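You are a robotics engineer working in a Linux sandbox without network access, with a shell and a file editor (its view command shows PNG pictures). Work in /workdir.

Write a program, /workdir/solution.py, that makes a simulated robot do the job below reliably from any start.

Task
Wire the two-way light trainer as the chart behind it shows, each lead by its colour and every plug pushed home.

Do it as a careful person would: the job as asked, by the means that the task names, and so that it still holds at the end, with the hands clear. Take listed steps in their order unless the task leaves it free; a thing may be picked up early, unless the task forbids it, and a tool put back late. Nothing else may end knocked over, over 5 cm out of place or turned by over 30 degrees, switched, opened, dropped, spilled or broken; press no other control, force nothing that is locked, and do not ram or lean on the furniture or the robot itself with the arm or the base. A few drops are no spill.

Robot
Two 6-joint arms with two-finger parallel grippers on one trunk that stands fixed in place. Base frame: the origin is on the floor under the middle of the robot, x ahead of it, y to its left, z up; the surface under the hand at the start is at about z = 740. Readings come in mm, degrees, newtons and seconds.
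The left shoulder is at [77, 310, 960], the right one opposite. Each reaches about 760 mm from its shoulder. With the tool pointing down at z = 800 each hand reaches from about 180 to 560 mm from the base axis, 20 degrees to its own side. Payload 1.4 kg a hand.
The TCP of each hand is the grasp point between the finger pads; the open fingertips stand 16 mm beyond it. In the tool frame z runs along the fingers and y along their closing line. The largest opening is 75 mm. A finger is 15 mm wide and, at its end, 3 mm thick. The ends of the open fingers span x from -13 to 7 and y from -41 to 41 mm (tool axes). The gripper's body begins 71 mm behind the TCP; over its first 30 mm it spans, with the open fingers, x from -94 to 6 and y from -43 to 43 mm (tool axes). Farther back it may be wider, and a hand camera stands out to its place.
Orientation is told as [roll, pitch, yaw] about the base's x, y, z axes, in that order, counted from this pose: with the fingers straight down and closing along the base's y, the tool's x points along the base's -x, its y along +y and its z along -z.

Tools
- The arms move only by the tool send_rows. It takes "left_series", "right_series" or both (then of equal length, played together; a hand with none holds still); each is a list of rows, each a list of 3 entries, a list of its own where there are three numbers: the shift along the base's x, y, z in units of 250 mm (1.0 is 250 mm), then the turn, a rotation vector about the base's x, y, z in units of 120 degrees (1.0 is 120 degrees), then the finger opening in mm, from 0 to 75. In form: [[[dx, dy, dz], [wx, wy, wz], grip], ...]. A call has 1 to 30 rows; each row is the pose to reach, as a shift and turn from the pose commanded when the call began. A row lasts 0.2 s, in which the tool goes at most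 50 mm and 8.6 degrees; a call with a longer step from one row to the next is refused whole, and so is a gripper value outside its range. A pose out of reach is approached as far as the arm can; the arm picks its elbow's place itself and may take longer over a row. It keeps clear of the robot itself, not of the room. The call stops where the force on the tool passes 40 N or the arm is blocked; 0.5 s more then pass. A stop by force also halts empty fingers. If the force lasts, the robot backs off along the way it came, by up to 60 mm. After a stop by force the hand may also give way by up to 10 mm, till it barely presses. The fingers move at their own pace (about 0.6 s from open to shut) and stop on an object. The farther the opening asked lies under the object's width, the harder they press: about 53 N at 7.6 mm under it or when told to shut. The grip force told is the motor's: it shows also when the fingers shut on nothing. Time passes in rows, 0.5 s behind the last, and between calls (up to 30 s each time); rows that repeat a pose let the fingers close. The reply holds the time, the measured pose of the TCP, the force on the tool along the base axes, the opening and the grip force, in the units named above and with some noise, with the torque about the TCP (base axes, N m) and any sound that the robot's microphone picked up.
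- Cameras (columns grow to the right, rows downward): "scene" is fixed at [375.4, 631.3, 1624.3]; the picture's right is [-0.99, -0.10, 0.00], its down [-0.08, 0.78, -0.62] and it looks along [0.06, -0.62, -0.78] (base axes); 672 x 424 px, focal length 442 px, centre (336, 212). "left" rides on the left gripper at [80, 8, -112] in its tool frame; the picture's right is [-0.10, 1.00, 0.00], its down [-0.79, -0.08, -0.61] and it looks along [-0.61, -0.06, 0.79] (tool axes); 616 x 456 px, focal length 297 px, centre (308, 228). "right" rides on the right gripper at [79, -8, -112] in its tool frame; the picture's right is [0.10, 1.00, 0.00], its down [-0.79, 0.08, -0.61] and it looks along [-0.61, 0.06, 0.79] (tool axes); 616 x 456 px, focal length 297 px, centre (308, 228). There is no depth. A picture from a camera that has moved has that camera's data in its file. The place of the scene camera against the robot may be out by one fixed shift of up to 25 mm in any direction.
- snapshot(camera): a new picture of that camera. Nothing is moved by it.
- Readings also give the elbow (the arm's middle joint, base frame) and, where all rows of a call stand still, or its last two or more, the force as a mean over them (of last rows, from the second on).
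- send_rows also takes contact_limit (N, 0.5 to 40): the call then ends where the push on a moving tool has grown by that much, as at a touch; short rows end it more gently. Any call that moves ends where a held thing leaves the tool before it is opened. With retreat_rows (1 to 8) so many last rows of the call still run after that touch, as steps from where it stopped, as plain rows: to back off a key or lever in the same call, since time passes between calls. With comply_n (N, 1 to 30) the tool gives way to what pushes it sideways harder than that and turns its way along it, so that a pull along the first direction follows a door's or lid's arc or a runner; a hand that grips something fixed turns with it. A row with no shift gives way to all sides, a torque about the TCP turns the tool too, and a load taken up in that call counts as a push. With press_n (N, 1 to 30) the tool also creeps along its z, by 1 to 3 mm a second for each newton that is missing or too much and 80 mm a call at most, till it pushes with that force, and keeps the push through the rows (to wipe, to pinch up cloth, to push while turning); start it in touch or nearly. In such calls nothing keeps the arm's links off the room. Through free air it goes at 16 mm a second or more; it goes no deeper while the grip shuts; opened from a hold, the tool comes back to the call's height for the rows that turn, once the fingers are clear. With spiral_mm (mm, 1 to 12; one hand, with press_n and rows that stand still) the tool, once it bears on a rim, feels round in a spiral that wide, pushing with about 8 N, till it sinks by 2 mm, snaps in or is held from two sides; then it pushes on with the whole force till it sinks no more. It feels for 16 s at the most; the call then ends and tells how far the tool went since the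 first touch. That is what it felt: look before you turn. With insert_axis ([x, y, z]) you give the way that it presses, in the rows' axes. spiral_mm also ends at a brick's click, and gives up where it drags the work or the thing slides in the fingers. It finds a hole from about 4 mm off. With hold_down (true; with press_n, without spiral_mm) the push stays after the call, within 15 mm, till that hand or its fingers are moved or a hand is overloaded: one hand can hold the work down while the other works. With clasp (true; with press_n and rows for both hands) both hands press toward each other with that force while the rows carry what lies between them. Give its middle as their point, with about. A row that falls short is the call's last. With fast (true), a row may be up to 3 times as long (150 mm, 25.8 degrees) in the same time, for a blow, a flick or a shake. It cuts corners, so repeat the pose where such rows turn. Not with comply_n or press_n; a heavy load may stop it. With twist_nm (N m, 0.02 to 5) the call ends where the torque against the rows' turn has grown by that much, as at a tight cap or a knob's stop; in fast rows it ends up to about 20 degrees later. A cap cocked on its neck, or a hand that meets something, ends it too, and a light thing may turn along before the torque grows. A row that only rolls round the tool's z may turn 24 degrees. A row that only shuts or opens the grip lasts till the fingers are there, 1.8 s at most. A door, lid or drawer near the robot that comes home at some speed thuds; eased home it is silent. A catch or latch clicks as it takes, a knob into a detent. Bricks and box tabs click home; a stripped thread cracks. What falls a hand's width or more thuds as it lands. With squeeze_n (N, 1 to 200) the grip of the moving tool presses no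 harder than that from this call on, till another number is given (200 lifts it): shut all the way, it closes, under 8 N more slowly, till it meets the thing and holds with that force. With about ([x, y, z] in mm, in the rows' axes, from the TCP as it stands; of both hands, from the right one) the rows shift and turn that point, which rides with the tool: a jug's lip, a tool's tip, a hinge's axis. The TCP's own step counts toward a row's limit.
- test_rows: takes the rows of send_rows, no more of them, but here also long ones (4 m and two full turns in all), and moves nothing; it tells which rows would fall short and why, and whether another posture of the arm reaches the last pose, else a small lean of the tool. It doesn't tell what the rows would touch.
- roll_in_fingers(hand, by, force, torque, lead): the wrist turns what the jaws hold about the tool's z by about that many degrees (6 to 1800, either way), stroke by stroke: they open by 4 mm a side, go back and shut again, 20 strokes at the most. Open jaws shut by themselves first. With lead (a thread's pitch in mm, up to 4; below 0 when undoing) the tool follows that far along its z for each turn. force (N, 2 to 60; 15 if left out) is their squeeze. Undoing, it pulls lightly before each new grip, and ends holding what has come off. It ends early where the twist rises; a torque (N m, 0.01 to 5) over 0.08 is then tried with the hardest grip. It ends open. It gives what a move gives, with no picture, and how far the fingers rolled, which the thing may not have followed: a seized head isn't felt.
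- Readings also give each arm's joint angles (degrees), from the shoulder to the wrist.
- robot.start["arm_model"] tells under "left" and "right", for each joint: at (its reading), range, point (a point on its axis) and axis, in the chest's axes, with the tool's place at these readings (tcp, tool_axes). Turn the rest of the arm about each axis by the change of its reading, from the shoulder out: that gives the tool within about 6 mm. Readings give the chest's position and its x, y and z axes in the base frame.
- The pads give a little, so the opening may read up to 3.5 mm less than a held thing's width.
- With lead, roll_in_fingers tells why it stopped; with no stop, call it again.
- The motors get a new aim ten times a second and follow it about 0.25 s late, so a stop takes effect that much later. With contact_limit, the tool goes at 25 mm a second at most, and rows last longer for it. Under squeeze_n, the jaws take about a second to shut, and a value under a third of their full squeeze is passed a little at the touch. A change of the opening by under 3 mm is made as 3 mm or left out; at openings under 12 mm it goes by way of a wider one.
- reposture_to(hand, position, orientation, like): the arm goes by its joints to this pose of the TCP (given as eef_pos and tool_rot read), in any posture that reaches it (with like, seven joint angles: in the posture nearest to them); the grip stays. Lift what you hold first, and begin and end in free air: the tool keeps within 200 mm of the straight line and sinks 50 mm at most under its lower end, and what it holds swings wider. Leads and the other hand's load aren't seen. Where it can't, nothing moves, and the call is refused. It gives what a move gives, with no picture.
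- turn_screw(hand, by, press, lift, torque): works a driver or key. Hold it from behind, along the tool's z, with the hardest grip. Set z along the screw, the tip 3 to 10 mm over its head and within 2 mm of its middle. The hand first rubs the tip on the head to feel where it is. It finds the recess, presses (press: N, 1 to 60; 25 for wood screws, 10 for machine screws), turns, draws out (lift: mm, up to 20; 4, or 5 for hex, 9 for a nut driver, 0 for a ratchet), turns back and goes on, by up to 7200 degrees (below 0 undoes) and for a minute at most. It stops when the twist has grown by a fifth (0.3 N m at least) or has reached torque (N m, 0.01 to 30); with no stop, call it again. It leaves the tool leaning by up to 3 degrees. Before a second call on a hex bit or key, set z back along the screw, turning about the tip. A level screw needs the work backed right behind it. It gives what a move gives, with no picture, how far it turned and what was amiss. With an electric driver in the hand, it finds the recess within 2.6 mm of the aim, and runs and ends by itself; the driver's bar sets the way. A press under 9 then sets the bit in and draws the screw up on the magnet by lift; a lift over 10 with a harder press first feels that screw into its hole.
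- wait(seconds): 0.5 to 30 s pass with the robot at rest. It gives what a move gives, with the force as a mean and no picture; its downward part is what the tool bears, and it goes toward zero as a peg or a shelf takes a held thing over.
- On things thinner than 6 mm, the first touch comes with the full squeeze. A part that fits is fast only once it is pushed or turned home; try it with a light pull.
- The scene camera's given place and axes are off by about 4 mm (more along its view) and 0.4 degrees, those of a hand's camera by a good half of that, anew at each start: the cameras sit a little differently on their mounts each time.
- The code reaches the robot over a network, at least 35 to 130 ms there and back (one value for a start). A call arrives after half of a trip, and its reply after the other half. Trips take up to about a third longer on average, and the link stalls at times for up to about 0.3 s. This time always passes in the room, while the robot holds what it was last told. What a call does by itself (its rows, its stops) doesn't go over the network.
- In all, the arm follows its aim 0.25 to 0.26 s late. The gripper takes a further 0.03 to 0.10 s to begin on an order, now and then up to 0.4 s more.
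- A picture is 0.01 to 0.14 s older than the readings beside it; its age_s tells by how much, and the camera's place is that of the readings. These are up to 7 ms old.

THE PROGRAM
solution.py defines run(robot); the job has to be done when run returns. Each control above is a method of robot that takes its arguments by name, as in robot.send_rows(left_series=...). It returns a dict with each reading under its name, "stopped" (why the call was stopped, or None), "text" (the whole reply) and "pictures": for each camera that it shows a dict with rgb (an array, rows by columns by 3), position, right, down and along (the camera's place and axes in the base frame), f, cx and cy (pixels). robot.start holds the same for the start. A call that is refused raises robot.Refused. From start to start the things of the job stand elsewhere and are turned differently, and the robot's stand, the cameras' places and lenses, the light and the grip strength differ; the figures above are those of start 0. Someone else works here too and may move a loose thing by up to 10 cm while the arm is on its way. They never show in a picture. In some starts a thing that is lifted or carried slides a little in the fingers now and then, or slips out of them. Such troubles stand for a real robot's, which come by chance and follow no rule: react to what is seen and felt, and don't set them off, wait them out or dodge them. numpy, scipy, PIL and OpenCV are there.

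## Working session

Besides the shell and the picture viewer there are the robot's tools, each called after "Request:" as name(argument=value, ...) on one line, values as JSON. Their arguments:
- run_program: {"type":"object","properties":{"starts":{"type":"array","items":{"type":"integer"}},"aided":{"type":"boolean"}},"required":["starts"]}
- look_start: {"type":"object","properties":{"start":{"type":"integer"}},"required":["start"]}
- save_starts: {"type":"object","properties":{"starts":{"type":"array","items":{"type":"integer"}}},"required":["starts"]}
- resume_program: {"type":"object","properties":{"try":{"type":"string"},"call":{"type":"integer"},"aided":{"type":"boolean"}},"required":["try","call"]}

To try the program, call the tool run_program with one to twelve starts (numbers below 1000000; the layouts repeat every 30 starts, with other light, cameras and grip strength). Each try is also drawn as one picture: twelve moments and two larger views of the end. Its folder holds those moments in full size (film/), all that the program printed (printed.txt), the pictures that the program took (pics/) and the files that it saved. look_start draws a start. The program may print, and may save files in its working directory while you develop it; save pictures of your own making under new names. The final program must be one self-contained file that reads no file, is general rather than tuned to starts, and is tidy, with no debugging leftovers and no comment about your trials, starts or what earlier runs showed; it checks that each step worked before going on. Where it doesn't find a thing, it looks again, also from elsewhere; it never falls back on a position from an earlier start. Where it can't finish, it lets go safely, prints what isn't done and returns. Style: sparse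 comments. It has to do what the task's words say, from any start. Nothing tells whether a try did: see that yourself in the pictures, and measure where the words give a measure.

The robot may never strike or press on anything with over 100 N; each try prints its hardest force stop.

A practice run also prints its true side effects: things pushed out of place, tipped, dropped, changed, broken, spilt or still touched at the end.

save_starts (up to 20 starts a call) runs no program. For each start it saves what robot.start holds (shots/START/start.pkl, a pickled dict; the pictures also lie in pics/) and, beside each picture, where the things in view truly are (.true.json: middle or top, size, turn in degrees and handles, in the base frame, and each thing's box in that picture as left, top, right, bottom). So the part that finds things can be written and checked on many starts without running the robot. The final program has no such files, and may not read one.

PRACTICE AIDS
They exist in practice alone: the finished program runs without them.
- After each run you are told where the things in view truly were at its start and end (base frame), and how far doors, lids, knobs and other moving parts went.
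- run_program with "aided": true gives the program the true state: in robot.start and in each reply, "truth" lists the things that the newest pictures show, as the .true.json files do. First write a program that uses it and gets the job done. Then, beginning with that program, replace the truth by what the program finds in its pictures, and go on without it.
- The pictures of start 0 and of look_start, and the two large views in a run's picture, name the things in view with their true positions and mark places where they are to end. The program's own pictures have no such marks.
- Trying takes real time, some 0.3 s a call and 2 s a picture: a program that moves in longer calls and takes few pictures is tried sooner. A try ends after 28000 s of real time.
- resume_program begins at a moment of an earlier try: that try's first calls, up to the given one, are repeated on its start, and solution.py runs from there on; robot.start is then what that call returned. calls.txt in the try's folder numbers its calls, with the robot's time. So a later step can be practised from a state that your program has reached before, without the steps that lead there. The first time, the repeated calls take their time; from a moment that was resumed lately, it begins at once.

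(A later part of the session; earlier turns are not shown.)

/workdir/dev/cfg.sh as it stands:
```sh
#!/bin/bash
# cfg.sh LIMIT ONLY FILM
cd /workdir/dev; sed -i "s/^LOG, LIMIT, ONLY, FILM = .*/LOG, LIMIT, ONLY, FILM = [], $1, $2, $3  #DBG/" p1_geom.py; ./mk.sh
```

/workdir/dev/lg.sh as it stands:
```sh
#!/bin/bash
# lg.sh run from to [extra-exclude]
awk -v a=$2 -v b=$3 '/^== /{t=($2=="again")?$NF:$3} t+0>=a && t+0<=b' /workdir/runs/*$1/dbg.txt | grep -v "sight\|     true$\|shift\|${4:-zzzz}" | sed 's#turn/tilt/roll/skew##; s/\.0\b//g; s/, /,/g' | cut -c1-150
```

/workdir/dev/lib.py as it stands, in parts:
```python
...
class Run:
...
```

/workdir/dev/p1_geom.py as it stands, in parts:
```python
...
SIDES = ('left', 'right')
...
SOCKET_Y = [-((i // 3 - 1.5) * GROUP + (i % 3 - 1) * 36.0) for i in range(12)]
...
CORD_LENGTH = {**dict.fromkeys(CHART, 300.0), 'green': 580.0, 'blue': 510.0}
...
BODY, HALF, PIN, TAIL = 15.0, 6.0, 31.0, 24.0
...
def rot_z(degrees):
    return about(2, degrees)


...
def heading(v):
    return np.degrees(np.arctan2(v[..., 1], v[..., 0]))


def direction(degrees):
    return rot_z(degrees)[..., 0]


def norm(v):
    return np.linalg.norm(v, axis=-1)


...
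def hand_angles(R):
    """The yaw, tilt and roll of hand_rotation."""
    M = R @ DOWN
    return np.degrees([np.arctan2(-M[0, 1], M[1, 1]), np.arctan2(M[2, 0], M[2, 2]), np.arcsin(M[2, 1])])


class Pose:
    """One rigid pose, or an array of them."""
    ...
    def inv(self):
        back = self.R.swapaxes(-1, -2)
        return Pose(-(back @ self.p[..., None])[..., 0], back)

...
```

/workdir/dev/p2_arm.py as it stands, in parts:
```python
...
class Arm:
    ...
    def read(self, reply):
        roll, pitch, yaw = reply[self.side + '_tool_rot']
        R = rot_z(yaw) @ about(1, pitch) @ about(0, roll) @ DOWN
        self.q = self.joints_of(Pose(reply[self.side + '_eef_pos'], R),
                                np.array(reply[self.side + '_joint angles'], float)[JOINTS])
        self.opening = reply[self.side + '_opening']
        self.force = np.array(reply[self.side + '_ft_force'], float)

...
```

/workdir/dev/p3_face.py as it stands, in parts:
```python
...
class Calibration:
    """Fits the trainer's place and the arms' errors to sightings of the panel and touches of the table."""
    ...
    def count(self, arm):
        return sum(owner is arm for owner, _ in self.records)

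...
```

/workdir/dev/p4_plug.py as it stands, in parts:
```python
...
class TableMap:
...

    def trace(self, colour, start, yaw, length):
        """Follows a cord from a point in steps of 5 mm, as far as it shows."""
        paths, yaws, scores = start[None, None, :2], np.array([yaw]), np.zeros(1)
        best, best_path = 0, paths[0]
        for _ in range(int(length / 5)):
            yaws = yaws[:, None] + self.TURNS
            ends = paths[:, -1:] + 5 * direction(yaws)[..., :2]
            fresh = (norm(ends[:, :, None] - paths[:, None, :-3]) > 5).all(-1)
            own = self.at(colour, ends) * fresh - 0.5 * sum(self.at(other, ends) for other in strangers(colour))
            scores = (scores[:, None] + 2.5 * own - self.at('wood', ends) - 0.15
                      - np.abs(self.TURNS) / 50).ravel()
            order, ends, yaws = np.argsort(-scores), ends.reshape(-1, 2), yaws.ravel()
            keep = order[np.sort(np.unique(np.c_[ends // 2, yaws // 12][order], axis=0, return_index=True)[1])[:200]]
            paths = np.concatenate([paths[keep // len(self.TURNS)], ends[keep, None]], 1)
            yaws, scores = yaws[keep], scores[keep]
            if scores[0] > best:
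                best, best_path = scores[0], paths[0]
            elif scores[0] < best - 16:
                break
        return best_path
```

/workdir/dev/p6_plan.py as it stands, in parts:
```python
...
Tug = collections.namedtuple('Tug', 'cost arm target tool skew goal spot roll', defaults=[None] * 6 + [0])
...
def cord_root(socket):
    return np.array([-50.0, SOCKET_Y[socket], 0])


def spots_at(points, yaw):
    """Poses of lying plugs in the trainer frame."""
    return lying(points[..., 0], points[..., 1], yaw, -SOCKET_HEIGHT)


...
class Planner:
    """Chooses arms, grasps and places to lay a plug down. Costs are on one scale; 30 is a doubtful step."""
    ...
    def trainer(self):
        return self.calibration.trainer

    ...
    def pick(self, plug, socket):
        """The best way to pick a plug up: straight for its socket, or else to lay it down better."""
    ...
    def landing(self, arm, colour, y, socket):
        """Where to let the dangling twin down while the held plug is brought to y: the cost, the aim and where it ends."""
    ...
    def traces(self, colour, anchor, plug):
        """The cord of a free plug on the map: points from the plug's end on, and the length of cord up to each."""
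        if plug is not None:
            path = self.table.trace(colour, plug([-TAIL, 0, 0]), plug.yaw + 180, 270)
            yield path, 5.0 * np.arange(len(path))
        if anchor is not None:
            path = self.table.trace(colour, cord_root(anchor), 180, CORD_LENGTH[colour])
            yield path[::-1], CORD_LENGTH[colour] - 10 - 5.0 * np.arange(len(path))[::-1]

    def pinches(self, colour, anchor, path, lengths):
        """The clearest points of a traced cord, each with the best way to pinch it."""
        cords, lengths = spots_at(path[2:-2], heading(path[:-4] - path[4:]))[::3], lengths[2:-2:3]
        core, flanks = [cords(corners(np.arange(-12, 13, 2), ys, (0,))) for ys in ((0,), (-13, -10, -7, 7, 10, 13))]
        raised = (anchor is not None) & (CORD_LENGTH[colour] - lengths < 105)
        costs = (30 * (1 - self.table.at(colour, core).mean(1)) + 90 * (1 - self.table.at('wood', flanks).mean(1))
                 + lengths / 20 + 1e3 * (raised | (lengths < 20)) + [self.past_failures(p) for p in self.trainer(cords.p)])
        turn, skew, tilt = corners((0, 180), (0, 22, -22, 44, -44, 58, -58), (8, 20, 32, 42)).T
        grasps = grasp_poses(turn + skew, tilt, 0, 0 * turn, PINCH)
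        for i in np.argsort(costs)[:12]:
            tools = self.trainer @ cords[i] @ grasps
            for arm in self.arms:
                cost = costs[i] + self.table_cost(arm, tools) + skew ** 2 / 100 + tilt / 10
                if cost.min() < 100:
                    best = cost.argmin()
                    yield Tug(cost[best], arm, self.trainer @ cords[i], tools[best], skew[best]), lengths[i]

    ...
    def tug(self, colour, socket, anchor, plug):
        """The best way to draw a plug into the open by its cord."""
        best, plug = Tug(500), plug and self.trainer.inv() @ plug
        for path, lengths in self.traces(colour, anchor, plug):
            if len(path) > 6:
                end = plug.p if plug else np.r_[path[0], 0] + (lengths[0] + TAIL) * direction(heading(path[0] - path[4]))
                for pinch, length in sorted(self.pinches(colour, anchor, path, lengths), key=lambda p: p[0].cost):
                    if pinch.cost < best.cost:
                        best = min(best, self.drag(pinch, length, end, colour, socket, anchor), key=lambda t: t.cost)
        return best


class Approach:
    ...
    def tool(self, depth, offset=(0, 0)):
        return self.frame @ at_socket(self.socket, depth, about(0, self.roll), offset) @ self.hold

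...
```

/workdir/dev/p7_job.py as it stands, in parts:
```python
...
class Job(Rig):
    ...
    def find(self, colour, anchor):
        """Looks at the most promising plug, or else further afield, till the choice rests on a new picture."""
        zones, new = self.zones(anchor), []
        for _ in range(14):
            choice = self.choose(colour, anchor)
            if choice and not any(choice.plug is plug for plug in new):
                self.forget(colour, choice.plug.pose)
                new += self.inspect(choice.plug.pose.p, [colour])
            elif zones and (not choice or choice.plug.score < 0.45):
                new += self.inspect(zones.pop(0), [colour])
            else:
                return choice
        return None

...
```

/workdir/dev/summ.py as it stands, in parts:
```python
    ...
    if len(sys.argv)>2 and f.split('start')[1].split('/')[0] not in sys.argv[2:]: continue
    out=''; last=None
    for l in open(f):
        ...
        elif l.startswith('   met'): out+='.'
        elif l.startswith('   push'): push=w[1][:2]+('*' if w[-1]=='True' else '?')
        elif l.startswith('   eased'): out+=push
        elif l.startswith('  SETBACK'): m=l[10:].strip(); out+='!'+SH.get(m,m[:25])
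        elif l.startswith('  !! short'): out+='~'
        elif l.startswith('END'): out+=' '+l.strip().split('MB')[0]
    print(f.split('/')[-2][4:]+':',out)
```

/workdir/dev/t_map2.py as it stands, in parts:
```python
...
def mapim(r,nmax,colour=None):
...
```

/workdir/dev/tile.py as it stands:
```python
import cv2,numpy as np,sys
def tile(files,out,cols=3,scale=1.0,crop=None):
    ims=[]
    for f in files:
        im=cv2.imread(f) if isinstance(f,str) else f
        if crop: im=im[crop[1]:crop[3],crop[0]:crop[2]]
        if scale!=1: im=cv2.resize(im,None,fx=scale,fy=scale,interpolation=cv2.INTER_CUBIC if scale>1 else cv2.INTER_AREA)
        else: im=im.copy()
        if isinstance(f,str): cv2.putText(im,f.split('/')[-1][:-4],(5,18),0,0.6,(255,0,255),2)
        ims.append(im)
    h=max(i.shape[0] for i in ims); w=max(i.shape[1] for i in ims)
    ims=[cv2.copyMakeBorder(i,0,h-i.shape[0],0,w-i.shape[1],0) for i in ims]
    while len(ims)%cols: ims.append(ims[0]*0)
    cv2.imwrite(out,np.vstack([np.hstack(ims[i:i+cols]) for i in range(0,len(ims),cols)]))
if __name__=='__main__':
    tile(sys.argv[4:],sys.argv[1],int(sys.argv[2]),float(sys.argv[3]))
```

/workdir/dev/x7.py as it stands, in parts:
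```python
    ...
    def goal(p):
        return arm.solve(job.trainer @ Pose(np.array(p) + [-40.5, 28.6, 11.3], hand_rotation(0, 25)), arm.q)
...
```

```bash
cd /workdir/dev && cat > t_17.py <<'EOF'
from t_map2 import *
r=Run('023_start17'); im,m,v=mapim(r,80)
e=r.snaps[80]
arms=[r.arms[s] for s in SIDES]; arms[1].errors=e['errors']
cal=Calibration(arms); cal.place=e['place']; pl=Planner(cal,e['seated']); pl.arms=arms[1:]; pl.table=m
T=cal.trainer
for x,y in((66,327),(112,329)):
    plug=T@spots_at(np.array([x,y,0.]),-87)
    t0=time.time(); p=pl.pick(plug,3); t1=time.time(); t=pl.tug('brown',3,None,plug); t2=time.time()
    print(p.cost,p.turn,p.tilt,p.roll,p.skew,round(t1-t0,1),'tug',t.cost,*([T.inv()(t.target.p),t.skew,hand_angles(t.tool.R),T.inv()(t.goal.p),T.inv()(t.spot.p)] if t.arm else []),round(t2-t1,1))
im,m,v=mapim(r,76); 
cv2.imwrite('t.png',np.vstack([im[-330:],mapim(r,80)[0][-330:]]))
r=Run('023_start2'); im,m,v=mapim(r,66,'black'); print(m.trace('black',cord_root(6),180,300)[::6].round().tolist())
im,m,v=mapim(r,46); e=r.snaps[46]; arms=[r.arms[s] for s in SIDES]; arms[1].errors=e['errors']
cal=Calibration(arms); cal.place=e['place']; pl=Planner(cal,e['seated']); pl.table=m
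for s in (4,6):
    c,a,b=pl.landing(arms[1],'black',SOCKET_Y[s],10-s); print(s,c,cal.trainer.inv()(a.p),cal.trainer.inv()(b.p))
EOF
python3 t_17.py
```

```text
inf None None None None 0.1 tug 61.288349099990796 [ 64.5 375.6 -34. ] -58.0 [-7.9 42.   0. ] [-61.7 317.2 -12.8] [ -5.3 324.5 -34. ] 0.6
inf None None None None 0.0 tug 500 0.3
[[-50.0, -27.0], [-80.0, -23.0], [-107.0, -28.0], [-122.0, -54.0], [-140.0, -77.0]]
4 2.1650882720947267 [-58. -97. -34.] [-78. -85. -34.]
6 3.4070833206176756 [-58.  93. -34.] [-78.  93. -34.]
```

View /workdir/dev/t.png

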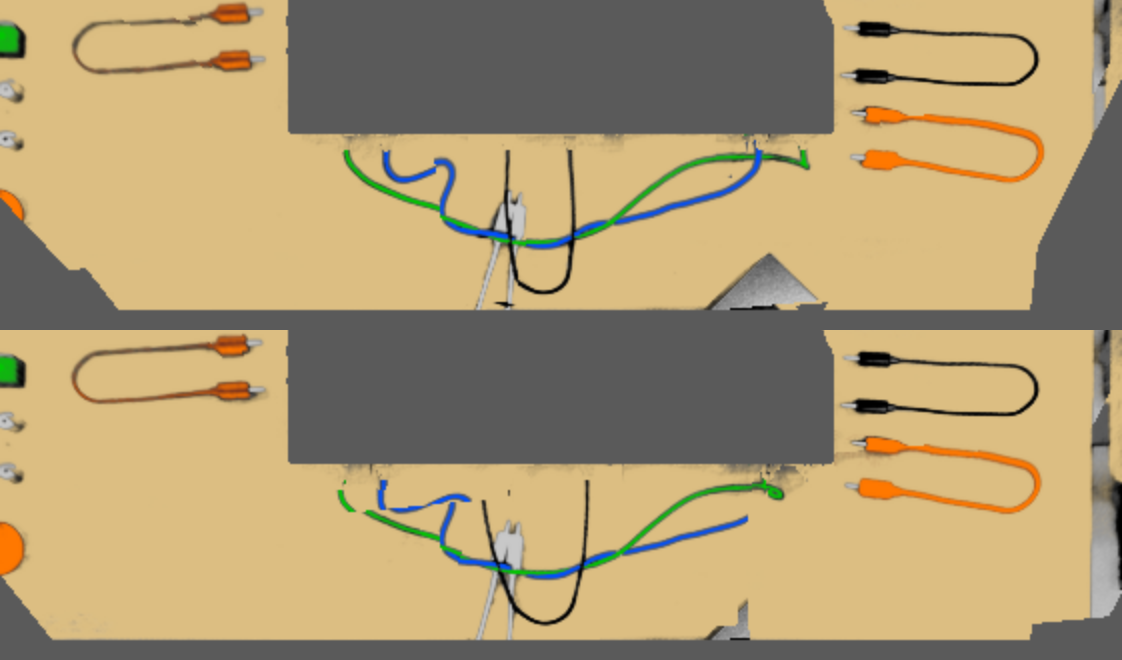

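```bash
cd /workdir/dev && python3 - <<'EOF'
def sub(f,a,b):
    s=open(f).read(); assert s.count(a)==1,(f,a,s.count(a)); open(f,'w').write(s.replace(a,b))
sub('p4_plug.py','''    def trace(self, colour, start, yaw, length):
        """Follows a cord from a point in steps of 5 mm, as far as it shows."""
        paths, yaws, scores = start[None, None, :2], np.array([yaw]), np.zeros(1)
''','''    def lumps(self, colour):
        """The middles of patches that may be one or two plugs of a colour."""
        mask = cv2.morphologyEx(np.uint8(self.layers[colour] > 0.5), cv2.MORPH_OPEN, np.ones((4, 4), np.uint8))
        _, _, stats, middles = cv2.connectedComponentsWithStats(mask)
        points = [self.POINTS[int(row), int(col)] for (col, row), area in zip(middles, stats[:, 4]) if 30 < area < 330]
        return [point for point in points if abs(point[1]) < 500]

    def trace(self, colour, start, yaws, length):
        """Follows a cord from a point in steps of 5 mm, as far as it shows."""
        yaws = np.atleast_1d(yaws)
        paths, scores = np.tile(start[:2], (len(yaws), 1, 1)), np.zeros(len(yaws))
''')
sub('p6_plan.py','''        """The cord of a free plug on the map: points from the plug's end on, and the length of cord up to each."""
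''','''        """Guesses at a free plug's cord: points from the plug's end on, the length of cord up to each, and a cost."""
''')
sub('p6_plan.py','''            yield path, 5.0 * np.arange(len(path))
''','''            yield path, 5.0 * np.arange(len(path)), 0
''')
sub('p6_plan.py','''            yield path[::-1], CORD_LENGTH[colour] - 10 - 5.0 * np.arange(len(path))[::-1]
''','''            yield path[::-1], CORD_LENGTH[colour] - 10 - 5.0 * np.arange(len(path))[::-1], 0
        for lump in self.table.lumps(colour)[:4]:
            if plug is None or norm(lump - plug.p) > 25:
                path = self.table.trace(colour, lump, np.arange(0, 360, 20), 200)
                yield path, 5.0 * np.arange(len(path)) - TAIL, 25
''')
sub('p6_plan.py','''        for path, lengths in self.traces(colour, anchor, plug):
            if len(path) > 6:
                end = plug.p if plug else np.r_[path[0], 0] + (lengths[0] + TAIL) * direction(heading(path[0] - path[4]))
                for pinch, length in sorted(self.pinches(colour, anchor, path, lengths), key=lambda p: p[0].cost):
''','''        for path, lengths, doubt in self.traces(colour, anchor, plug):
            if len(path) > 6:
                end = np.r_[path[0], 0] + (lengths[0] + TAIL) * direction(heading(path[0] - path[4]))
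                end = plug.p if plug and not doubt else end
                for pinch, length in sorted(self.pinches(colour, anchor, path, lengths, doubt), key=lambda p: p[0].cost):
''')
sub('p6_plan.py','def pinches(self, colour, anchor, path, lengths):','def pinches(self, colour, anchor, path, lengths, doubt):')
sub('p6_plan.py','''                    yield Tug(cost[best], arm,''','''                    yield Tug(cost[best] + doubt, arm,''')
sub('p7_job.py','elif zones and (not choice or choice.plug.score < 0.45):','elif zones and (not choice or choice.plug.score < 0.45 or not choice.plan.arm):')
EOF
./cfg.sh 2200 "()" False; cat >> t_17.py <<'EOF'
r=Run('023_start17'); im,m,v=mapim(r,76); e=r.snaps[76]; arms=[r.arms[s] for s in SIDES]; arms[1].errors=e['errors']
cal=Calibration(arms); cal.place=e['place']; pl=Planner(cal,e['seated']); pl.arms=arms[1:]; pl.table=m; T=cal.trainer
print(m.lumps('grey')); t0=time.time(); t=pl.tug('grey',5,None,None)
print('tug',t.cost,*([T.inv()(t.target.p),t.skew,hand_angles(t.tool.R),T.inv()(t.goal.p),T.inv()(t.spot.p)] if t.arm else []),round(time.time()-t0,1))
EOF
python3 t_17.py | tail -2
```

```text
1842 ../solution.py
[array([-88.,  44., -38.]), array([-92.,  60., -38.])]
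tug 51.86794320008231 [-127.3   66.9  -34. ] 0.0 [-67.8   8.    0. ] [-162.6  127.6  -13. ] [-125.8   86.4  -34. ] 2.7
```

Request:
run_program(starts=[3,6,8,10,11,12,13,15,17,2], aided=true)

```text
start 3: the program ran to its end; ended at 1811 s after 1108 calls; force stops 0; side effects: tw grey lead a on the floor; tw grey lead b on the floor; picture: runs/024_start3/film.png
truly, at the start (base frame, mm): brown patch lead middle [625.0, 293.0, 743.0]; black patch lead middle [577.0, -521.0, 743.0]; black plug middle [573.0, -416.0, 746.0], turned -11.0 degrees; black plug middle [618.0, -424.0, 746.0], turned -11.0 degrees; grey patch lead middle [530.0, 287.0, 744.0]; grey plug middle [558.0, 183.0, 746.0], turned -178.0 degrees; grey plug middle [514.0, 184.0, 746.0], turned -177.0 degrees; orange patch lead middle [497.0, -568.0, 743.0]; orange plug middle [483.0, -464.0, 746.0], turned -4.0 degrees; orange plug middle [529.0, -467.0, 746.0], turned -4.0 degrees; blue patch lead middle [376.0, -380.0, 742.0]; blue plug middle [368.0, -225.0, 746.0], turned -5.0 degrees; blue plug middle [414.0, -229.0, 746.0], turned -5.0 degrees; green patch lead middle [461.0, 247.0, 743.0]; green plug middle [444.0, 81.0, 746.0], turned 166.0 degrees; green plug middle [398.0, 86.0, 746.0], turned 165.0 degrees
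truly, at the end (base frame, mm): brown patch lead middle [412.0, 5.0, 762.0]; brown plug middle [511.0, 33.0, 780.0], turned -90.0 degrees; brown plug middle [513.0, -21.0, 780.0], turned -90.0 degrees; black patch lead middle [418.0, -105.0, 768.0]; black plug middle [513.0, -147.0, 780.0], turned -157.0 degrees; black plug middle [513.0, -57.0, 780.0], turned -90.0 degrees; grey patch lead middle [302.0, -211.0, 3.0]; grey plug middle [435.0, -246.0, 6.0], turned -122.0 degrees; grey plug middle [276.0, -330.0, 6.0], turned -157.0 degrees; orange patch lead middle [415.0, -250.0, 767.0]; orange plug middle [513.0, -273.0, 780.0], turned -153.0 degrees; orange plug middle [512.0, -219.0, 780.0], turned -90.0 degrees; blue patch lead middle [409.0, -120.0, 756.0]; blue plug middle [513.0, 69.0, 780.0], turned -90.0 degrees; blue plug middle [513.0, -309.0, 780.0], turned -66.0 degrees; green patch lead middle [497.0, -104.0, 772.0]
Not done: brown to socket 3, grey to socket 6, grey to socket 8

start 6: the program ran to its end; ended at 1416 s after 853 calls; force stops 0; side effects: none; picture: runs/024_start6/film.png
truly, at the start (base frame, mm): brown patch lead middle [586.0, 376.0, 743.0]; brown plug middle [602.0, 272.0, 746.0], turned 176.0 degrees; brown plug middle [556.0, 275.0, 746.0], turned 176.0 degrees; black patch lead middle [674.0, -492.0, 743.0]; black plug middle [621.0, -400.0, 746.0], turned 17.0 degrees; black plug middle [665.0, -387.0, 746.0], turned 17.0 degrees; grey patch lead middle [397.0, 302.0, 744.0]; grey plug middle [471.0, 222.0, 747.0], turned -149.0 degrees; grey plug middle [428.0, 203.0, 746.0], turned -149.0 degrees; orange patch lead middle [435.0, -395.0, 743.0]; orange plug middle [413.0, -292.0, 746.0],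 turned 0.0 degrees; orange plug middle [459.0, -292.0, 746.0], turned 0.0 degrees; blue patch lead middle [383.0, -283.0, 742.0]; blue plug middle [396.0, -131.0, 746.0], turned -10.0 degrees; blue plug middle [442.0, -139.0, 746.0], turned -10.0 degrees; green patch lead middle [428.0, 226.0, 742.0]
truly, at the end (base frame, mm): brown patch lead middle [363.0, 56.0, 762.0]; brown plug middle [463.0, 83.0, 780.0], turned -90.0 degrees; brown plug middle [463.0, 29.0, 780.0], turned -90.0 degrees; black patch lead middle [363.0, -53.0, 763.0]; black plug middle [463.0, -7.0, 780.0], turned -90.0 degrees; black plug middle [463.0, -97.0, 780.0], turned -90.0 degrees; grey patch lead middle [367.0, -91.0, 769.0]; grey plug middle [463.0, -133.0, 780.0], turned 107.0 degrees; grey plug middle [463.0, -43.0, 780.0], turned -90.0 degrees; orange patch lead middle [362.0, -196.0, 765.0]; orange plug middle [463.0, -169.0, 780.0], turned -90.0 degrees; orange plug middle [462.0, -223.0, 780.0], turned -90.0 degrees; blue patch lead middle [356.0, -70.0, 757.0]; blue plug middle [463.0, 119.0, 780.0], turned -90.0 degrees; blue plug middle [463.0, -259.0, 780.0], turned -90.0 degrees; green patch lead middle [385.0, -55.0, 757.0]
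All plugs are home.

start 8: the program ran to its end; ended at 1247 s after 736 calls; force stops 0; side effects: none; picture: runs/024_start8/film.png
truly, at the start (base frame, mm): brown patch lead middle [598.0, 356.0, 743.0]; black patch lead middle [660.0, -461.0, 743.0]; black plug middle [641.0, -357.0, 746.0], turned -3.0 degrees; black plug middle [687.0, -359.0, 746.0], turned -3.0 degrees; grey patch lead middle [358.0, 274.0, 744.0]; grey plug middle [413.0, 186.0, 746.0], turned -165.0 degrees; grey plug middle [368.0, 166.0, 746.0], turned -160.0 degrees; orange patch lead middle [375.0, -406.0, 743.0]; orange plug middle [415.0, -309.0, 746.0], turned -35.0 degrees; orange plug middle [453.0, -335.0, 746.0], turned -35.0 degrees; blue patch lead middle [425.0, -266.0, 745.0]; blue plug middle [377.0, -126.0, 746.0], turned 20.0 degrees; blue plug middle [421.0, -110.0, 746.0], turned 20.0 degrees; green patch lead middle [407.0, 268.0, 742.0]; green plug middle [430.0, 99.0, 746.0], turned -179.0 degrees; green plug middle [384.0, 100.0, 746.0], turned -174.0 degrees
truly, at the end (base frame, mm): brown patch lead middle [360.0, 54.0, 771.0]; brown plug middle [462.0, 83.0, 780.0], turned -90.0 degrees; brown plug middle [463.0, 29.0, 780.0], turned -90.0 degrees; black patch lead middle [364.0, -51.0, 761.0]; black plug middle [463.0, -7.0, 780.0], turned -90.0 degrees; black plug middle [463.0, -97.0, 780.0], turned -91.0 degrees; grey patch lead middle [371.0, -88.0, 766.0]; grey plug middle [463.0, -133.0, 780.0], turned -90.0 degrees; grey plug middle [463.0, -43.0, 780.0], turned -90.0 degrees; orange patch lead middle [363.0, -195.0, 761.0]; orange plug middle [463.0, -169.0, 780.0], turned -90.0 degrees; orange plug middle [462.0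, -223.0, 780.0], turned -90.0 degrees; blue patch lead middle [378.0, -54.0, 762.0]; blue plug middle [463.0, 119.0, 780.0], turned -90.0 degrees; blue plug middle [463.0, -259.0, 780.0], turned -90.0 degrees; green patch lead middle [358.0, -66.0, 761.0]
All plugs are home.

start 10: the program ran to its end; ended at 1411 s after 866 calls; force stops 0; side effects: none; picture: runs/024_start10/film.png
truly, at the start (base frame, mm): brown patch lead middle [529.0, 379.0, 743.0]; black patch lead middle [608.0, -481.0, 743.0]; black plug middle [549.0, -394.0, 746.0], turned 21.0 degrees; black plug middle [592.0, -377.0, 746.0], turned 21.0 degrees; grey patch lead middle [371.0, 333.0, 744.0]; grey plug middle [453.0, 261.0, 746.0], turned -142.0 degrees; grey plug middle [416.0, 242.0, 746.0], turned -142.0 degrees; orange patch lead middle [449.0, -454.0, 743.0]; orange plug middle [434.0, -349.0, 746.0], turned -4.0 degrees; orange plug middle [480.0, -353.0, 746.0], turned -4.0 degrees; blue patch lead middle [294.0, -343.0, 738.0]; blue plug middle [356.0, -202.0, 746.0], turned -32.0 degrees; blue plug middle [395.0, -226.0, 746.0], turned -32.0 degrees; green patch lead middle [341.0, 261.0, 743.0]; green plug middle [428.0, 115.0, 746.0], turned -157.0 degrees; green plug middle [386.0, 97.0, 746.0], turned -159.0 degrees
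truly, at the end (base frame, mm): brown patch lead middle [365.0, 108.0, 767.0]; brown plug middle [463.0, 79.0, 780.0], turned -90.0 degrees; brown plug middle [463.0, 133.0, 780.0], turned -152.0 degrees; black patch lead middle [369.0, 3.0, 768.0]; black plug middle [462.0, -47.0, 780.0], turned -90.0 degrees; black plug middle [463.0, 43.0, 780.0], turned -56.0 degrees; grey patch lead middle [362.0, -38.0, 773.0]; grey plug middle [463.0, -83.0, 780.0], turned 90.0 degrees; grey plug middle [463.0, 7.0, 780.0], turned 89.0 degrees; orange patch lead middle [366.0, -148.0, 767.0]; orange plug middle [463.0, -173.0, 780.0], turned 175.0 degrees; orange plug middle [463.0, -119.0, 780.0], turned -90.0 degrees; blue patch lead middle [377.0, -23.0, 763.0]; blue plug middle [463.0, 169.0, 780.0], turned -90.0 degrees; blue plug middle [463.0, -209.0, 780.0], turned -90.0 degrees; green patch lead middle [419.0, -45.0, 763.0]
All plugs are home.

start 11: the program ran to its end; ended at 2200 s after 1326 calls; force stops 0; side effects: none; picture: runs/024_start11/film.png
truly, at the start (base frame, mm): brown patch lead middle [666.0, 328.0, 743.0]; brown plug middle [648.0, 224.0, 746.0], turned 158.0 degrees; brown plug middle [606.0, 241.0, 746.0], turned 158.0 degrees; black patch lead middle [647.0, -479.0, 743.0]; black plug middle [647.0, -373.0, 746.0], turned -13.0 degrees; black plug middle [692.0, -383.0, 746.0], turned -13.0 degrees; grey patch lead middle [433.0, 354.0, 743.0]; grey plug middle [510.0, 281.0, 746.0], turned -146.0 degrees; grey plug middle [472.0, 256.0, 746.0], turned -146.0 degrees; orange patch lead middle [439.0, -465.0, 744.0]; orange plug middle [420.0, -362.0, 746.0], turned -1.0 degrees; orange plug middle [465.0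, -363.0, 746.0], turned -3.0 degrees; blue patch lead middle [465.0, -366.0, 742.0]; blue plug middle [436.0, -214.0, 746.0], turned 3.0 degrees; blue plug middle [482.0, -212.0, 746.0], turned 3.0 degrees; green patch lead middle [350.0, 215.0, 740.0]
truly, at the end (base frame, mm): brown patch lead middle [412.0, 54.0, 764.0]; brown plug middle [512.0, 83.0, 780.0], turned -90.0 degrees; brown plug middle [513.0, 29.0, 780.0], turned -90.0 degrees; black patch lead middle [419.0, -48.0, 773.0]; black plug middle [513.0, -97.0, 780.0], turned -90.0 degrees; black plug middle [513.0, -7.0, 780.0], turned 90.0 degrees; grey patch lead middle [409.0, -30.0, 757.0]; grey plug middle [466.0, -113.0, 746.0], turned -149.0 degrees; grey plug middle [513.0, -43.0, 780.0], turned -90.0 degrees; orange patch lead middle [455.0, -239.0, 768.0]; orange plug middle [513.0, -223.0, 780.0], turned -90.0 degrees; orange plug middle [513.0, -169.0, 780.0], turned -90.0 degrees; blue patch lead middle [407.0, -73.0, 755.0]; blue plug middle [513.0, 119.0, 780.0], turned -90.0 degrees; blue plug middle [513.0, -259.0, 780.0], turned 109.0 degrees; green patch lead middle [455.0, -97.0, 764.0]
TimeoutError
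Not done: grey to socket 8

start 12: the program ran to its end; ended at 1113 s after 660 calls; force stops 1, the hardest at 40 N; side effects: none; picture: runs/024_start12/film.png
truly, at the start (base frame, mm): brown patch lead middle [520.0, 289.0, 743.0]; brown plug middle [515.0, 186.0, 746.0], turned -172.0 degrees; black patch lead middle [640.0, -575.0, 743.0]; black plug middle [586.0, -484.0, 746.0], turned 18.0 degrees; black plug middle [630.0, -470.0, 746.0], turned 18.0 degrees; grey patch lead middle [479.0, 314.0, 744.0]; grey plug middle [456.0, 211.0, 746.0], turned 156.0 degrees; grey plug middle [414.0, 231.0, 746.0], turned 154.0 degrees; orange patch lead middle [373.0, -534.0, 743.0]; orange plug middle [417.0, -438.0, 746.0], turned -37.0 degrees; orange plug middle [453.0, -466.0, 746.0], turned -37.0 degrees; blue patch lead middle [427.0, -439.0, 744.0]; blue plug middle [377.0, -294.0, 746.0], turned 11.0 degrees; blue plug middle [422.0, -286.0, 746.0], turned 11.0 degrees; green patch lead middle [310.0, 206.0, 740.0]; green plug middle [423.0, 80.0, 746.0], turned -146.0 degrees
truly, at the end (base frame, mm): brown patch lead middle [361.0, 5.0, 782.0]; brown plug middle [463.0, -21.0, 780.0], turned -90.0 degrees; brown plug middle [462.0, 33.0, 780.0], turned 90.0 degrees; black patch lead middle [373.0, -102.0, 762.0]; black plug middle [463.0, -147.0, 780.0], turned -90.0 degrees; black plug middle [463.0, -57.0, 780.0], turned -90.0 degrees; grey patch lead middle [372.0, -136.0, 764.0]; grey plug middle [463.0, -183.0, 780.0], turned -90.0 degrees; grey plug middle [463.0, -93.0, 780.0], turned -90.0 degrees; orange patch lead middle [363.0, -245.0, 761.0]; orange plug middle [462.0, -219.0, 780.0], turned -90.0 degrees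; orange plug middle [463.0, -273.0, 780.0], turned -90.0 degrees; blue patch lead middle [362.0, -101.0, 763.0]; blue plug middle [462.0, 69.0, 780.0], turned -90.0 degrees; blue plug middle [463.0, -309.0, 780.0], turned -90.0 degrees; green patch lead middle [356.0, -119.0, 755.0]
All plugs are home.

start 13: the program ran to its end; ended at 1224 s after 763 calls; force stops 0; side effects: tw grey lead a on the floor; tw grey lead b on the floor; tw blue lead a on the floor; picture: runs/024_start13/film.png
truly, at the start (base frame, mm): brown patch lead middle [565.0, 474.0, 743.0]; brown plug middle [630.0, 391.0, 746.0], turned -155.0 degrees; brown plug middle [588.0, 371.0, 746.0], turned -155.0 degrees; black patch lead middle [709.0, -398.0, 743.0]; black plug middle [670.0, -300.0, 746.0], turned 9.0 degrees; black plug middle [715.0, -292.0, 746.0], turned 9.0 degrees; grey patch lead middle [396.0, 416.0, 743.0]; grey plug middle [410.0, 311.0, 746.0], turned 175.0 degrees; grey plug middle [364.0, 315.0, 746.0], turned 175.0 degrees; orange patch lead middle [523.0, -390.0, 743.0]; orange plug middle [473.0, -295.0, 746.0], turned 18.0 degrees; orange plug middle [518.0, -286.0, 746.0], turned 15.0 degrees; blue patch lead middle [496.0, -352.0, 744.0]; blue plug middle [427.0, -259.0, 746.0], turned 2.0 degrees; blue plug middle [442.0, -181.0, 746.0], turned 21.0 degrees; green patch lead middle [404.0, 261.0, 744.0]
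truly, at the end (base frame, mm): brown patch lead middle [413.0, 156.0, 762.0]; brown plug middle [513.0, 183.0, 780.0], turned -90.0 degrees; brown plug middle [513.0, 129.0, 780.0], turned -90.0 degrees; black patch lead middle [417.0, 51.0, 769.0]; black plug middle [513.0, 3.0, 780.0], turned -90.0 degrees; black plug middle [512.0, 93.0, 780.0], turned -161.0 degrees; grey plug middle [354.0, -186.0, 6.0], turned -125.0 degrees; orange patch lead middle [413.0, -98.0, 770.0]; orange plug middle [513.0, -123.0, 780.0], turned 90.0 degrees; orange plug middle [513.0, -69.0, 780.0], turned -90.0 degrees; green patch lead middle [401.0, 38.0, 754.0]; green plug middle [513.0, 255.0, 780.0], turned -90.0 degrees; green plug middle [513.0, -195.0, 780.0], turned -91.0 degrees; brown banded coil middle [430.0, 594.0, 766.0], turned -90.0 degrees; wing nut middle [502.0, 575.0, 749.0], turned -90.0 degrees; wing nut middle [550.0, 575.0, 749.0], turned -82.0 degrees
Not done: blue to socket 2, blue to socket 11, grey to socket 6, grey to socket 8

start 15: the program ran to its end; ended at 2201 s after 1318 calls; force stops 0; side effects: tw brown lead is still touched; tw grey lead is still touched; picture: runs/024_start15/film.png
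truly, at the start (base frame, mm): brown patch lead middle [614.0, 423.0, 744.0]; brown plug middle [684.0, 344.0, 746.0], turned -151.0 degrees; brown plug middle [644.0, 322.0, 746.0], turned -152.0 degrees; black patch lead middle [618.0, -432.0, 743.0]; black plug middle [574.0, -336.0, 746.0], turned 12.0 degrees; black plug middle [619.0, -327.0, 746.0], turned 12.0 degrees; grey patch lead middle [514.0, 359.0, 743.0]; grey plug middle [509.0, 254.0, 746.0], turned 162.0 degrees; grey plug middle [464.0, 265.0, 746.0], turned 166.0 degrees; orange patch lead middle [538.0, -489.0, 743.0]; orange plug middle [487.0, -396.0, 746.0], turned 16.0 degrees; orange plug middle [531.0, -383.0, 746.0], turned 16.0 degrees; blue patch lead middle [419.0, -331.0, 742.0]; blue plug middle [417.0, -176.0, 746.0], turned -8.0 degrees; blue plug middle [462.0, -182.0, 746.0], turned -8.0 degrees; green patch lead middle [519.0, 328.0, 743.0]
truly, at the end (base frame, mm): brown plug middle [513.0, 79.0, 780.0], turned 90.0 degrees; black patch lead middle [415.0, -4.0, 759.0]; black plug middle [513.0, 43.0, 780.0], turned -90.0 degrees; black plug middle [513.0, -47.0, 780.0], turned -90.0 degrees; grey patch lead middle [406.0, 107.0, 757.0]; grey plug middle [341.0, 139.0, 677.0], turned 163.0 degrees; grey plug middle [513.0, 8.0, 780.0], turned -92.0 degrees; orange patch lead middle [417.0, -153.0, 767.0]; orange plug middle [513.0, -173.0, 780.0], turned 137.0 degrees; orange plug middle [513.0, -119.0, 780.0], turned -90.0 degrees; blue patch lead middle [410.0, -24.0, 752.0]; blue plug middle [513.0, -209.0, 780.0], turned -90.0 degrees; green patch lead middle [426.0, -23.0, 765.0]; green plug middle [513.0, 205.0, 780.0], turned -90.0 degrees; green plug middle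 [513.0, -245.0, 780.0], turned -90.0 degrees; wiring chart middle [760.0, 7.0, 873.0], turned -97.0 degrees
TimeoutError
Not done: brown to socket 3, grey to socket 8

start 17: the program ran to its end; ended at 1584 s after 996 calls; force stops 1, the hardest at 40 N; side effects: none; picture: runs/024_start17/film.png
truly, at the start (base frame, mm): brown patch lead middle [743.0, -177.0, 743.0]; brown plug middle [691.0, -269.0, 746.0], turned 138.0 degrees; brown plug middle [657.0, -238.0, 746.0], turned 138.0 degrees; black patch lead middle [151.0, -754.0, 743.0]; black plug middle [211.0, -667.0, 746.0], turned -48.0 degrees; black plug middle [242.0, -702.0, 746.0], turned -48.0 degrees; grey patch lead middle [623.0, -79.0, 743.0]; grey plug middle [627.0, -185.0, 746.0], turned 169.0 degrees; grey plug middle [581.0, -176.0, 746.0], turned 169.0 degrees; orange patch lead middle [82.0, -694.0, 743.0]; orange plug middle [148.0, -613.0, 746.0], turned -52.0 degrees; orange plug middle [177.0, -649.0, 746.0], turned -52.0 degrees; blue patch lead middle [175.0, -515.0, 742.0]; blue plug middle [271.0, -393.0, 746.0], turned -47.0 degrees; blue plug middle [302.0, -426.0, 746.0], turned -47.0 degrees; green patch lead middle [622.0, -143.0, 745.0]
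truly, at the end (base frame, mm): brown patch lead middle [400.0, -257.0, 759.0]; brown plug middle [492.0, -304.0, 780.0], turned -135.0 degrees; brown plug middle [454.0, -342.0, 780.0], turned -135.0 degrees; black patch lead middle [326.0, -329.0, 762.0]; black plug middle [428.0, -368.0, 780.0], turned -135.0 degrees; black plug middle [365.0, -431.0, 780.0], turned -135.0 degrees; grey patch lead middle [303.0, -358.0, 769.0]; grey plug middle [339.0, -457.0, 780.0], turned 98.0 degrees; grey plug middle [403.0, -393.0, 780.0], turned -135.0 degrees; orange patch lead middle [224.0, -427.0, 760.0]; orange plug middle [314.0, -482.0, 780.0], turned -135.0 degrees; orange plug middle [271.0, -516.0, 780.0], turned -135.0 degrees; blue patch lead middle [306.0, -335.0, 754.0]; blue plug middle [517.0, -279.0, 780.0], turned -135.0 degrees; blue plug middle [246.0, -541.0, 779.0], turned -136.0 degrees; green patch lead middle [330.0, -381.0, 757.0]
Not done: blue to socket 11, orange to socket 10

start 2: the program ran to its end; ended at 978 s after 595 calls; force stops 0; side effects: none; picture: runs/024_start2/film.png
truly, at the start (base frame, mm): brown patch lead middle [714.0, 418.0, 743.0]; brown plug middle [721.0, 313.0, 746.0], turned 171.0 degrees; black patch lead middle [665.0, -444.0, 743.0]; black plug middle [659.0, -338.0, 746.0], turned -9.0 degrees; black plug middle [704.0, -346.0, 746.0], turned -9.0 degrees; grey patch lead middle [457.0, 354.0, 743.0]; grey plug middle [499.0, 257.0, 746.0], turned -169.0 degrees; grey plug middle [454.0, 248.0, 746.0], turned -169.0 degrees; orange patch lead middle [536.0, -492.0, 743.0]; orange plug middle [489.0, -397.0, 746.0], turned 14.0 degrees; orange plug middle [533.0, -386.0, 746.0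], turned 14.0 degrees; blue patch lead middle [425.0, -364.0, 742.0]; blue plug middle [369.0, -220.0, 746.0], turned 13.0 degrees; blue plug middle [414.0, -210.0, 746.0], turned 13.0 degrees; green patch lead middle [364.0, 319.0, 742.0]; green plug middle [433.0, 164.0, 746.0], turned -164.0 degrees
truly, at the end (base frame, mm): brown patch lead middle [413.0, 105.0, 762.0]; brown plug middle [513.0, 133.0, 780.0], turned -90.0 degrees; brown plug middle [513.0, 79.0, 780.0], turned -90.0 degrees; black patch lead middle [417.0, -19.0, 764.0]; black plug middle [513.0, 43.0, 780.0], turned -90.0 degrees; black plug middle [513.0, -47.0, 780.0], turned -90.0 degrees; grey patch lead middle [421.0, -34.0, 762.0]; grey plug middle [513.0, -83.0, 780.0], turned -90.0 degrees; grey plug middle [513.0, 7.0, 780.0], turned -90.0 degrees; orange patch lead middle [415.0, -149.0, 768.0]; orange plug middle [513.0, -173.0, 780.0], turned -153.0 degrees; orange plug middle [513.0, -119.0, 780.0], turned -90.0 degrees; blue patch lead middle [406.0, -20.0, 756.0]; blue plug middle [513.0, 169.0, 780.0], turned -89.0 degrees; blue plug middle [513.0, -209.0, 780.0], turned -90.0 degrees; green patch lead middle [406.0, -22.0, 757.0]
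All plugs are home.
```

```bash
cd /workdir/dev && python3 - <<'EOF'
s=open('summ.py').read()
s=s.replace("""        elif l.startswith('   push'): push=w[1][:2]+('*' if w[-1]=='True' else '?')
        elif l.startswith('   eased'): out+=push
""","""        elif l.startswith('   push'):
            if not done: k+=1; done=w[-1]=='True'
        elif l.startswith('   eased'): out+=f'p{k}'+('*' if done else '?'); k=0; done=False
        elif l.startswith('  gap') and float(w[2])>0.75: out+=f' g{w[1]}={w[2]}'
""").replace("out=''; last=None","out=''; last=None; k=0; done=False").replace("SH={","SH={'the plug has left its socket':'LEFT','the hand does not come into line':'LINE','no arm reaches the socket':'NOARM','a pose is out of reach':'REACH',")
open('summ.py','w').write(s)
EOF
python3 summ.py 024 | cut -c1-1150
```

```text
start2:  |gre 62s11r.p3?p3? again11p1* 160s0l.p3?p3* |blu 226s1r..p3?p1* 307s10r.p1* |bla 352s4r....p1* 468s6l.p1* |gre 514s5l.p3?p2* 606s7r.p1* |bro 655s3l..p3* 745s2l.p3* |ora 792s8r.p3?p2* 876s9r.p2* g0=0.9 again0p1* END 977.9 [] 
start3:  |blu 56s1r.p3?p3* 132s10r.p1* |gre 174s11lR 216s11r.p3?p1* 281t!EMPTY 319tT 365s0r!STAND 379s0ltT 403s0rR!CAUGHT 444s0l!HELD 472s0l!HELD |bla 504s4r!NOTTHERE 526s4r.p1* 597s6r.p2* |gre 641t!LOST |bro 674s3l.p3* 754s2l.p3?p3? again2p3?p3* |ora 852s8r.p3?p1* 936s9r.p3?p3? again9p3?p3* g2=1.3 g10=1.9 g11=1.9 again11p3?p3? |gre 1097s0ltR again11p3?p3? 1177s0ltRR!HELD again11p3?p3? 1266s0l.p3?p3? again0p1* again11p3?p3? again10p3?p3? |gre 1448t!LOST again2p1* g2=4.0 g6=1.0 g9=1.7 again6p1* 1530t!LOST again2p3?p3? again9p1* g2=4.0 1642t!LOST again2p3?p3? g2=4.0 1726t!LOST again2p3?p3? g2=4.0 END 1811.4 [2, 5, 7] 
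start6:  |blu 64s1r.p2* 115s10r....p3?p2* |gre 204s11rR 250s11r.p3?p1* 321tT 364s0l.p3?p3? again0p2* |bla 463s4r..p1* 568s6l.p3?!LEFT 618s6ltT 660s6l!NOTTHERE 668s6l.p3?p3? again6p1* |gre 754s7ltT 800s5l.p1* 879s7r.p3?p3? again7p1* |bro 966s3l.p1* 1055s2l.p3?p3? again2p1* |ora 1137s8r!EMPTY 1165s8rtT 1192s8r.p1* 1265s9r.p1* g3=1.1 g5=0.8 g8=1.4 again5p1* again3p1* again8p1* END 1415.6 [] 
start8:  |blu 62s1r.p1* 113s10r.p1* |gre 160s11r.p1* 225s0lR!CAUGHT 269s0ltT 310s0lR!CAUGHT 351s0l.p3?p3? again0p1* |bla 432s4r.p3?p3? again4p1* 564s6r.p3?p2* |gre 632s7r.p3?p3? again7p1* 743s5r.p3?p3? again5p2* |bro 835s3l.p3?p3? again3p1* 954s2l.p1* |ora 999s8rt 1026s8r.p3?p2* 1116s9r.p1* g8=1.0 g6=1.3 again6p1* again8p1* END 1247.0 [] 
start10:  |gre 60s11r.p3?p3? again11p1* 150s0l....p1* |blu 238s1r.p3?p3* 315s10rt....p3?R!NOTIN 420s10r.p3?p3? again10!LEFT 489s10rtT 534s10r.p3?p3? again10p1* |bla 623s6r.p3?p2* 733s4l.p3?p2* |gre 797s7rR 862s7r.p3?p3? again7p1* 981s5l....p3?p3? again5p1* |bro 1092s3l.p3?p3* 1180s2l.p1* |ora 1224s8r.p3?p2* 1308s9r.p3?p3? again9p1* END 1411.3 [] 
start11:  |gre 62s11r.p3?p3? again11p1* 154s0l.p1* |blu 203s1r!NOTTHERE 219s1r!NOTTHERE 235s1rtT 264s1r.p2* 322s10rt..........p3?p3? again10p3?p3? |bla 534s6r.p2* 611s4l.p3?p3? again4p1* |gre 697s5l.p3?p3? again5p3* 818s7rt!NOTTHERE 862s7rtT!CAUGHT 917s7r!NOTTHERE 955s7rtT 1006s7rt!NOTTHERE 1052s7rtT 1110s7rtT 1174s7r!STAND |bro 1200s3l.p3?p3? again3p1* 1332s2l.p1* |ora 1376s9rt!STAND 1400s8rtT 1424s8rtT 1448s9r!NOTTHERE 1462s8r..........R!NOPIN 1628s8r!NOTTHERE 1643s8r.p1* 1710tT 1748s9r.p2* g0=1.5 g10=4.0 again0p1* again10!LEFT |blu 1854s10r..........R!NOPIN 2039s10rtT 2083s10r....p3?p3? again10p1* END 2200.2 [7] 
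start12:  |blu 58s1r..p1* 124s10r.p1* |gre 169s11r.p3?p1* 238s0lR!CAUGHT 282s0l.p3?p2* |bla 345s6r..p3?p1* 443s4r.p3?p3? again4p1* |gre 538s5l.p1* 625s7r.p3?p3? again7p1* |bro 714s3l.p1* 789s2l.p2* |ora 835s8rtT 864s8r..p1* 944s9r..p1* g9=1.5 g11=1.9 again11p3?p3? again9p1* g11=0.8 again11p1* END 1113.2 [] 
start13:  |gre 59s11r.p3?p3? again11p1* 152s0l.p3?p2* |blu 220s1l!NOTTHERE 240s1rtT 291t!LOST |bla 328s6r.p3?p3? again6p1* 463s4l.p1* |gre 508t!LOST |bro 548s3l.p1* 614s2l.p1* |ora 657s8r.p3?p2* 743s9r.p3?p2* |blu 822t!LOST |gre 847s5lt!NOTTHERE 883s7rt!NOTTHERE 934t!LOST |blu 987t!LOST |gre 1010t!LOST |blu 1051t!LOST |gre 1076s5rt!NOTTHERE 1108t!LOST |blu 1156t!LOST |gre 1179t!LOST END 1223.6 [1, 5, 7, 10] 
start15:  |blu 57s1r.p1* 116s10r.p3?p1* |gre 173s11lR 218s11rR!UNCLEAN 269s11rt.p3?p3? again11p1* 358s0l.p3?p3? again0p1* |bla 450s4r.p2* 532s6l.p3?p3? again6p1* |gre 618s5lt!EMPTY 676s5ltT 740s5r.p3?p3? again5p3?p1* 868s7rt!REACH 877s7l!NOTTHERE 896s7l!NOTTHERE 916s7ltT 940s7l!NOTTHERE 954s7l!NOTTHERE |bro 973s3rR!LINE 1052s3l.p3?!LEFT 1123s3l.p3?p3? again3p3?p2* 1241s2l.p3?p1* |ora 1296s8r.p3?p3? again8p1* 1411s9r.p3?p3? again9p2* |gre 1516tT 1571tT!CAUGHT 1622s7rt!NOTTHERE 1660t!EMPTY 1710tT 1758tT 1814tT 1866s7r!NOTTHERE 1898t!FAT g2=0.8 1968t!FAT 2016s7rt!NOTTHERE 2063s7rt!NOTTHERE 2113s7r!NOTTHERE 2150s7ltT END 2200.9 [2, 7] 
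start17:  |blu 39s1r.p3?p2* 107s10rR 137s10r.p3?p3?!NOARM |gre 197s11rR 241s11r~~~~!LINE 263s11rt~~.p3?p3? again11p1* 350tT 388s0r.p1* |bla 429s6r.p3?p3? again6p1* 535s4r.p1* |gre 578tT 623s5r.p3?p3? again5p1* 728s7rt!the hand met something on 744s7rt~!STAND 760s7rt.p3?p3? again7p3?p1* |bro 855t!EMPTY 897s3rR 956s3r.p3?p3* 1050s2r.p3?p2* |ora 1108s8r.......p3?R!NOTIN 1251s8r.p3?p3? again8p3?p3? 1373s9rR again8p2* 1426s9r.p3?p3?!NOARM g0=0.8 g2=0.8 g9=6.1 g10=7.7 again0p1*!NOARM again2p1*!NOARM g9=6.3 g10=7.9!NOARM!NOARM g9=6.2 g10=7.9!NOARM!NOARM g9=6.2 g10=7.8!NOARM!NOARM g9=6.1 g10=7.8 END 1583.5 [9, 10] 
```

```bash
cd /workdir/dev && cat > t_tr.py <<'EOF'
from lib import *
r=Run(sys.argv[1]); a,b=float(sys.argv[2]),float(sys.argv[3]); last={}
for n,e in r.snaps.items():
    if a<=e['clock']<=b:
        T=Pose(e['place'][:3],rot_z(e['place'][3])).inv(); out=''
        for c in sys.argv[4:]:
            g=sorted(tuple(np.round(T(np.array(t['centre'],float))/5).astype(int)*5) for t in e['truth'] or [] if t['name']==c+' plug')
            if g and (c not in last or len(g)!=len(last[c]) or np.abs(np.array(g)-last[c]).max()>10): out+=f' {c} '+str([[int(v) for v in x] for x in g]).replace(' ',''); last[c]=np.array(g)
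        if out: print(n,e['by'],round(e['clock']),out)
EOF
python3 t_tr.py 024_start3 0 700 grey | head -20;  ./lg.sh 024_start3 170 500 "crept\|hold\|scan\|push\|met\|tried\|eased\|seen\|snap\|regrip\|touch\|lag" | cut -c1-130; python3 -c "
from lib import *
r=Run('024_start3')
print([(n,e['by'][:4],round(e['clock'])) for n,e in r.snaps.items() if 170<e['clock']<500])"
```

```text
1 calibrate 5  grey [[-45,260,-35],[-5,260,-35]]
2 calibrate 8  grey [[-20,305,-35],[25,305,-35]]
7 calibrate 26  grey [[-15,325,-35],[25,325,-35]]
30 grasp 190  grey [[-15,325,-35]]
32 inspect 218  grey [[-15,325,-35],[30,330,-35]]
37 insert 246  grey [[-75,205,-35],[-70,275,-35]]
53 grasp 349  grey [[-80,195,-35]]
54 inspect 368  grey [[-155,80,-35],[-105,-10,-35]]
57 inspect 383  grey [[-105,-10,-35]]
58 inspect 385  grey [[-155,80,-35],[-105,-10,-35]]
60 inspect 404  grey [[-145,-260,-325],[-115,-175,-30]]
61 grasp 408  grey [[-115,-180,-30]]
62 lift 416  grey [[-245,-205,-215]]
63 insert 429  grey [[-230,-200,-775]]
== green 173.7 [1,10]
 plan green 11 left 25 0 0 [-116,214.1] -104.4  0 25 0 0 False
  grip 11.2
  lifted 31 11.2 stray [0,0]
  rest 2.2 [-92,0,0]
== green 216.3 [1,10]
 plan green 11 right 0 0 0 [-93.6,10.1] -46.4  0 25 0 0 True
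  grip 11.2
  lifted 36 11.2 stray [0,0]
== green 281.4 [1,10,11]
 tug 32.5 left [-57.3,163.1] [-148.7,199.1] [-57.7,120.3] -44.1
  grip 0
  SETBACK the fingers are empty
== green 318.7 [1,10,11]
 tug 38.9 right [-133.4,127] [-167.9,-201.4] [-61.6,-27] 58.6
  grip 1.6
== green 364.7 [1,10,11]
 plan green 0 right 3 0 38.20000076293945 [-109.9,-51.6] 26.1  0 25 0 0 True
== green 379.4 [1,10,11]
 plan green 0 left 18 18 37.900001525878906 [-108.9,-52.8] 21  0 34 -8 -10 True
 tug 46.9 right [-168.3,-76.3] [-152.8,-225.6] [-136.9,-163.5] 75.8
  grip 2.4
== green 402.9 [1,10,11]
 plan green 0 right 3.4 3.4 10.5 [-95.3,-231.1] -23.3  0 42 0 0 True
  grip 11.2
  lifted 62 11.2 stray [0,0]
  !! 417.7 None thud,thud
  setback with plug: the hand is held back
  rest 1.4 [-80,252,40]
  !! caught [1.5,-2.2,0.6,-5.1,-2.9,-0.3] F [1.6,-1.9,-1.1]
  SETBACK a lead is caught
== green 444 [1,10,11]
 plan green 0 left 40.3 40.3 0 [-41.4,210.3] 21.8  0 42 -16 -30 True
  SETBACK the hand is held back
== green 472.3 [1,10,11]
 plan green 0 left 51 51 0 [-40.5,210.6] 21.5  0 42 -16 -20 True
  SETBACK the hand is held back
[(27, 'insp', 175), (28, 'insp', 178), (29, 'insp', 179), (30, 'gras', 190), (31, 'lift', 198), (32, 'insp', 218), (33, 'insp', 224), (34, 'insp', 226), (35, 'gras', 229), (36, 'lift', 237), (37, 'inse', 246), (38, 'take', 268), (39, 'insp', 285), (40, 'insp', 288), (41, 'insp', 290), (42, 'insp', 292), (43, 'insp', 296), (44, 'insp', 302), (45, 'insp', 303), (46, 'gras', 308), (47, 'insp', 324), (48, 'insp', 326), (49, 'insp', 328), (50, 'insp', 331), (51, 'insp', 337), (52, 'insp', 339), (53, 'gras', 349), (54, 'insp', 368), (55, 'gras', 371), (56, 'insp', 381), (57, 'insp', 383), (58, 'insp', 385), (59, 'gras', 390), (60, 'insp', 404), (61, 'gras', 408), (62, 'lift', 416),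 (63, 'inse', 429), (64, 'insp', 448), (65, 'insp', 450), (66, 'insp', 452), (67, 'insp', 456), (68, 'insp', 462), (69, 'gras', 466), (70, 'insp', 474), (71, 'insp', 479), (72, 'insp', 481), (73, 'insp', 484), (74, 'insp', 487), (75, 'insp', 494), (76, 'gras', 497)]
```

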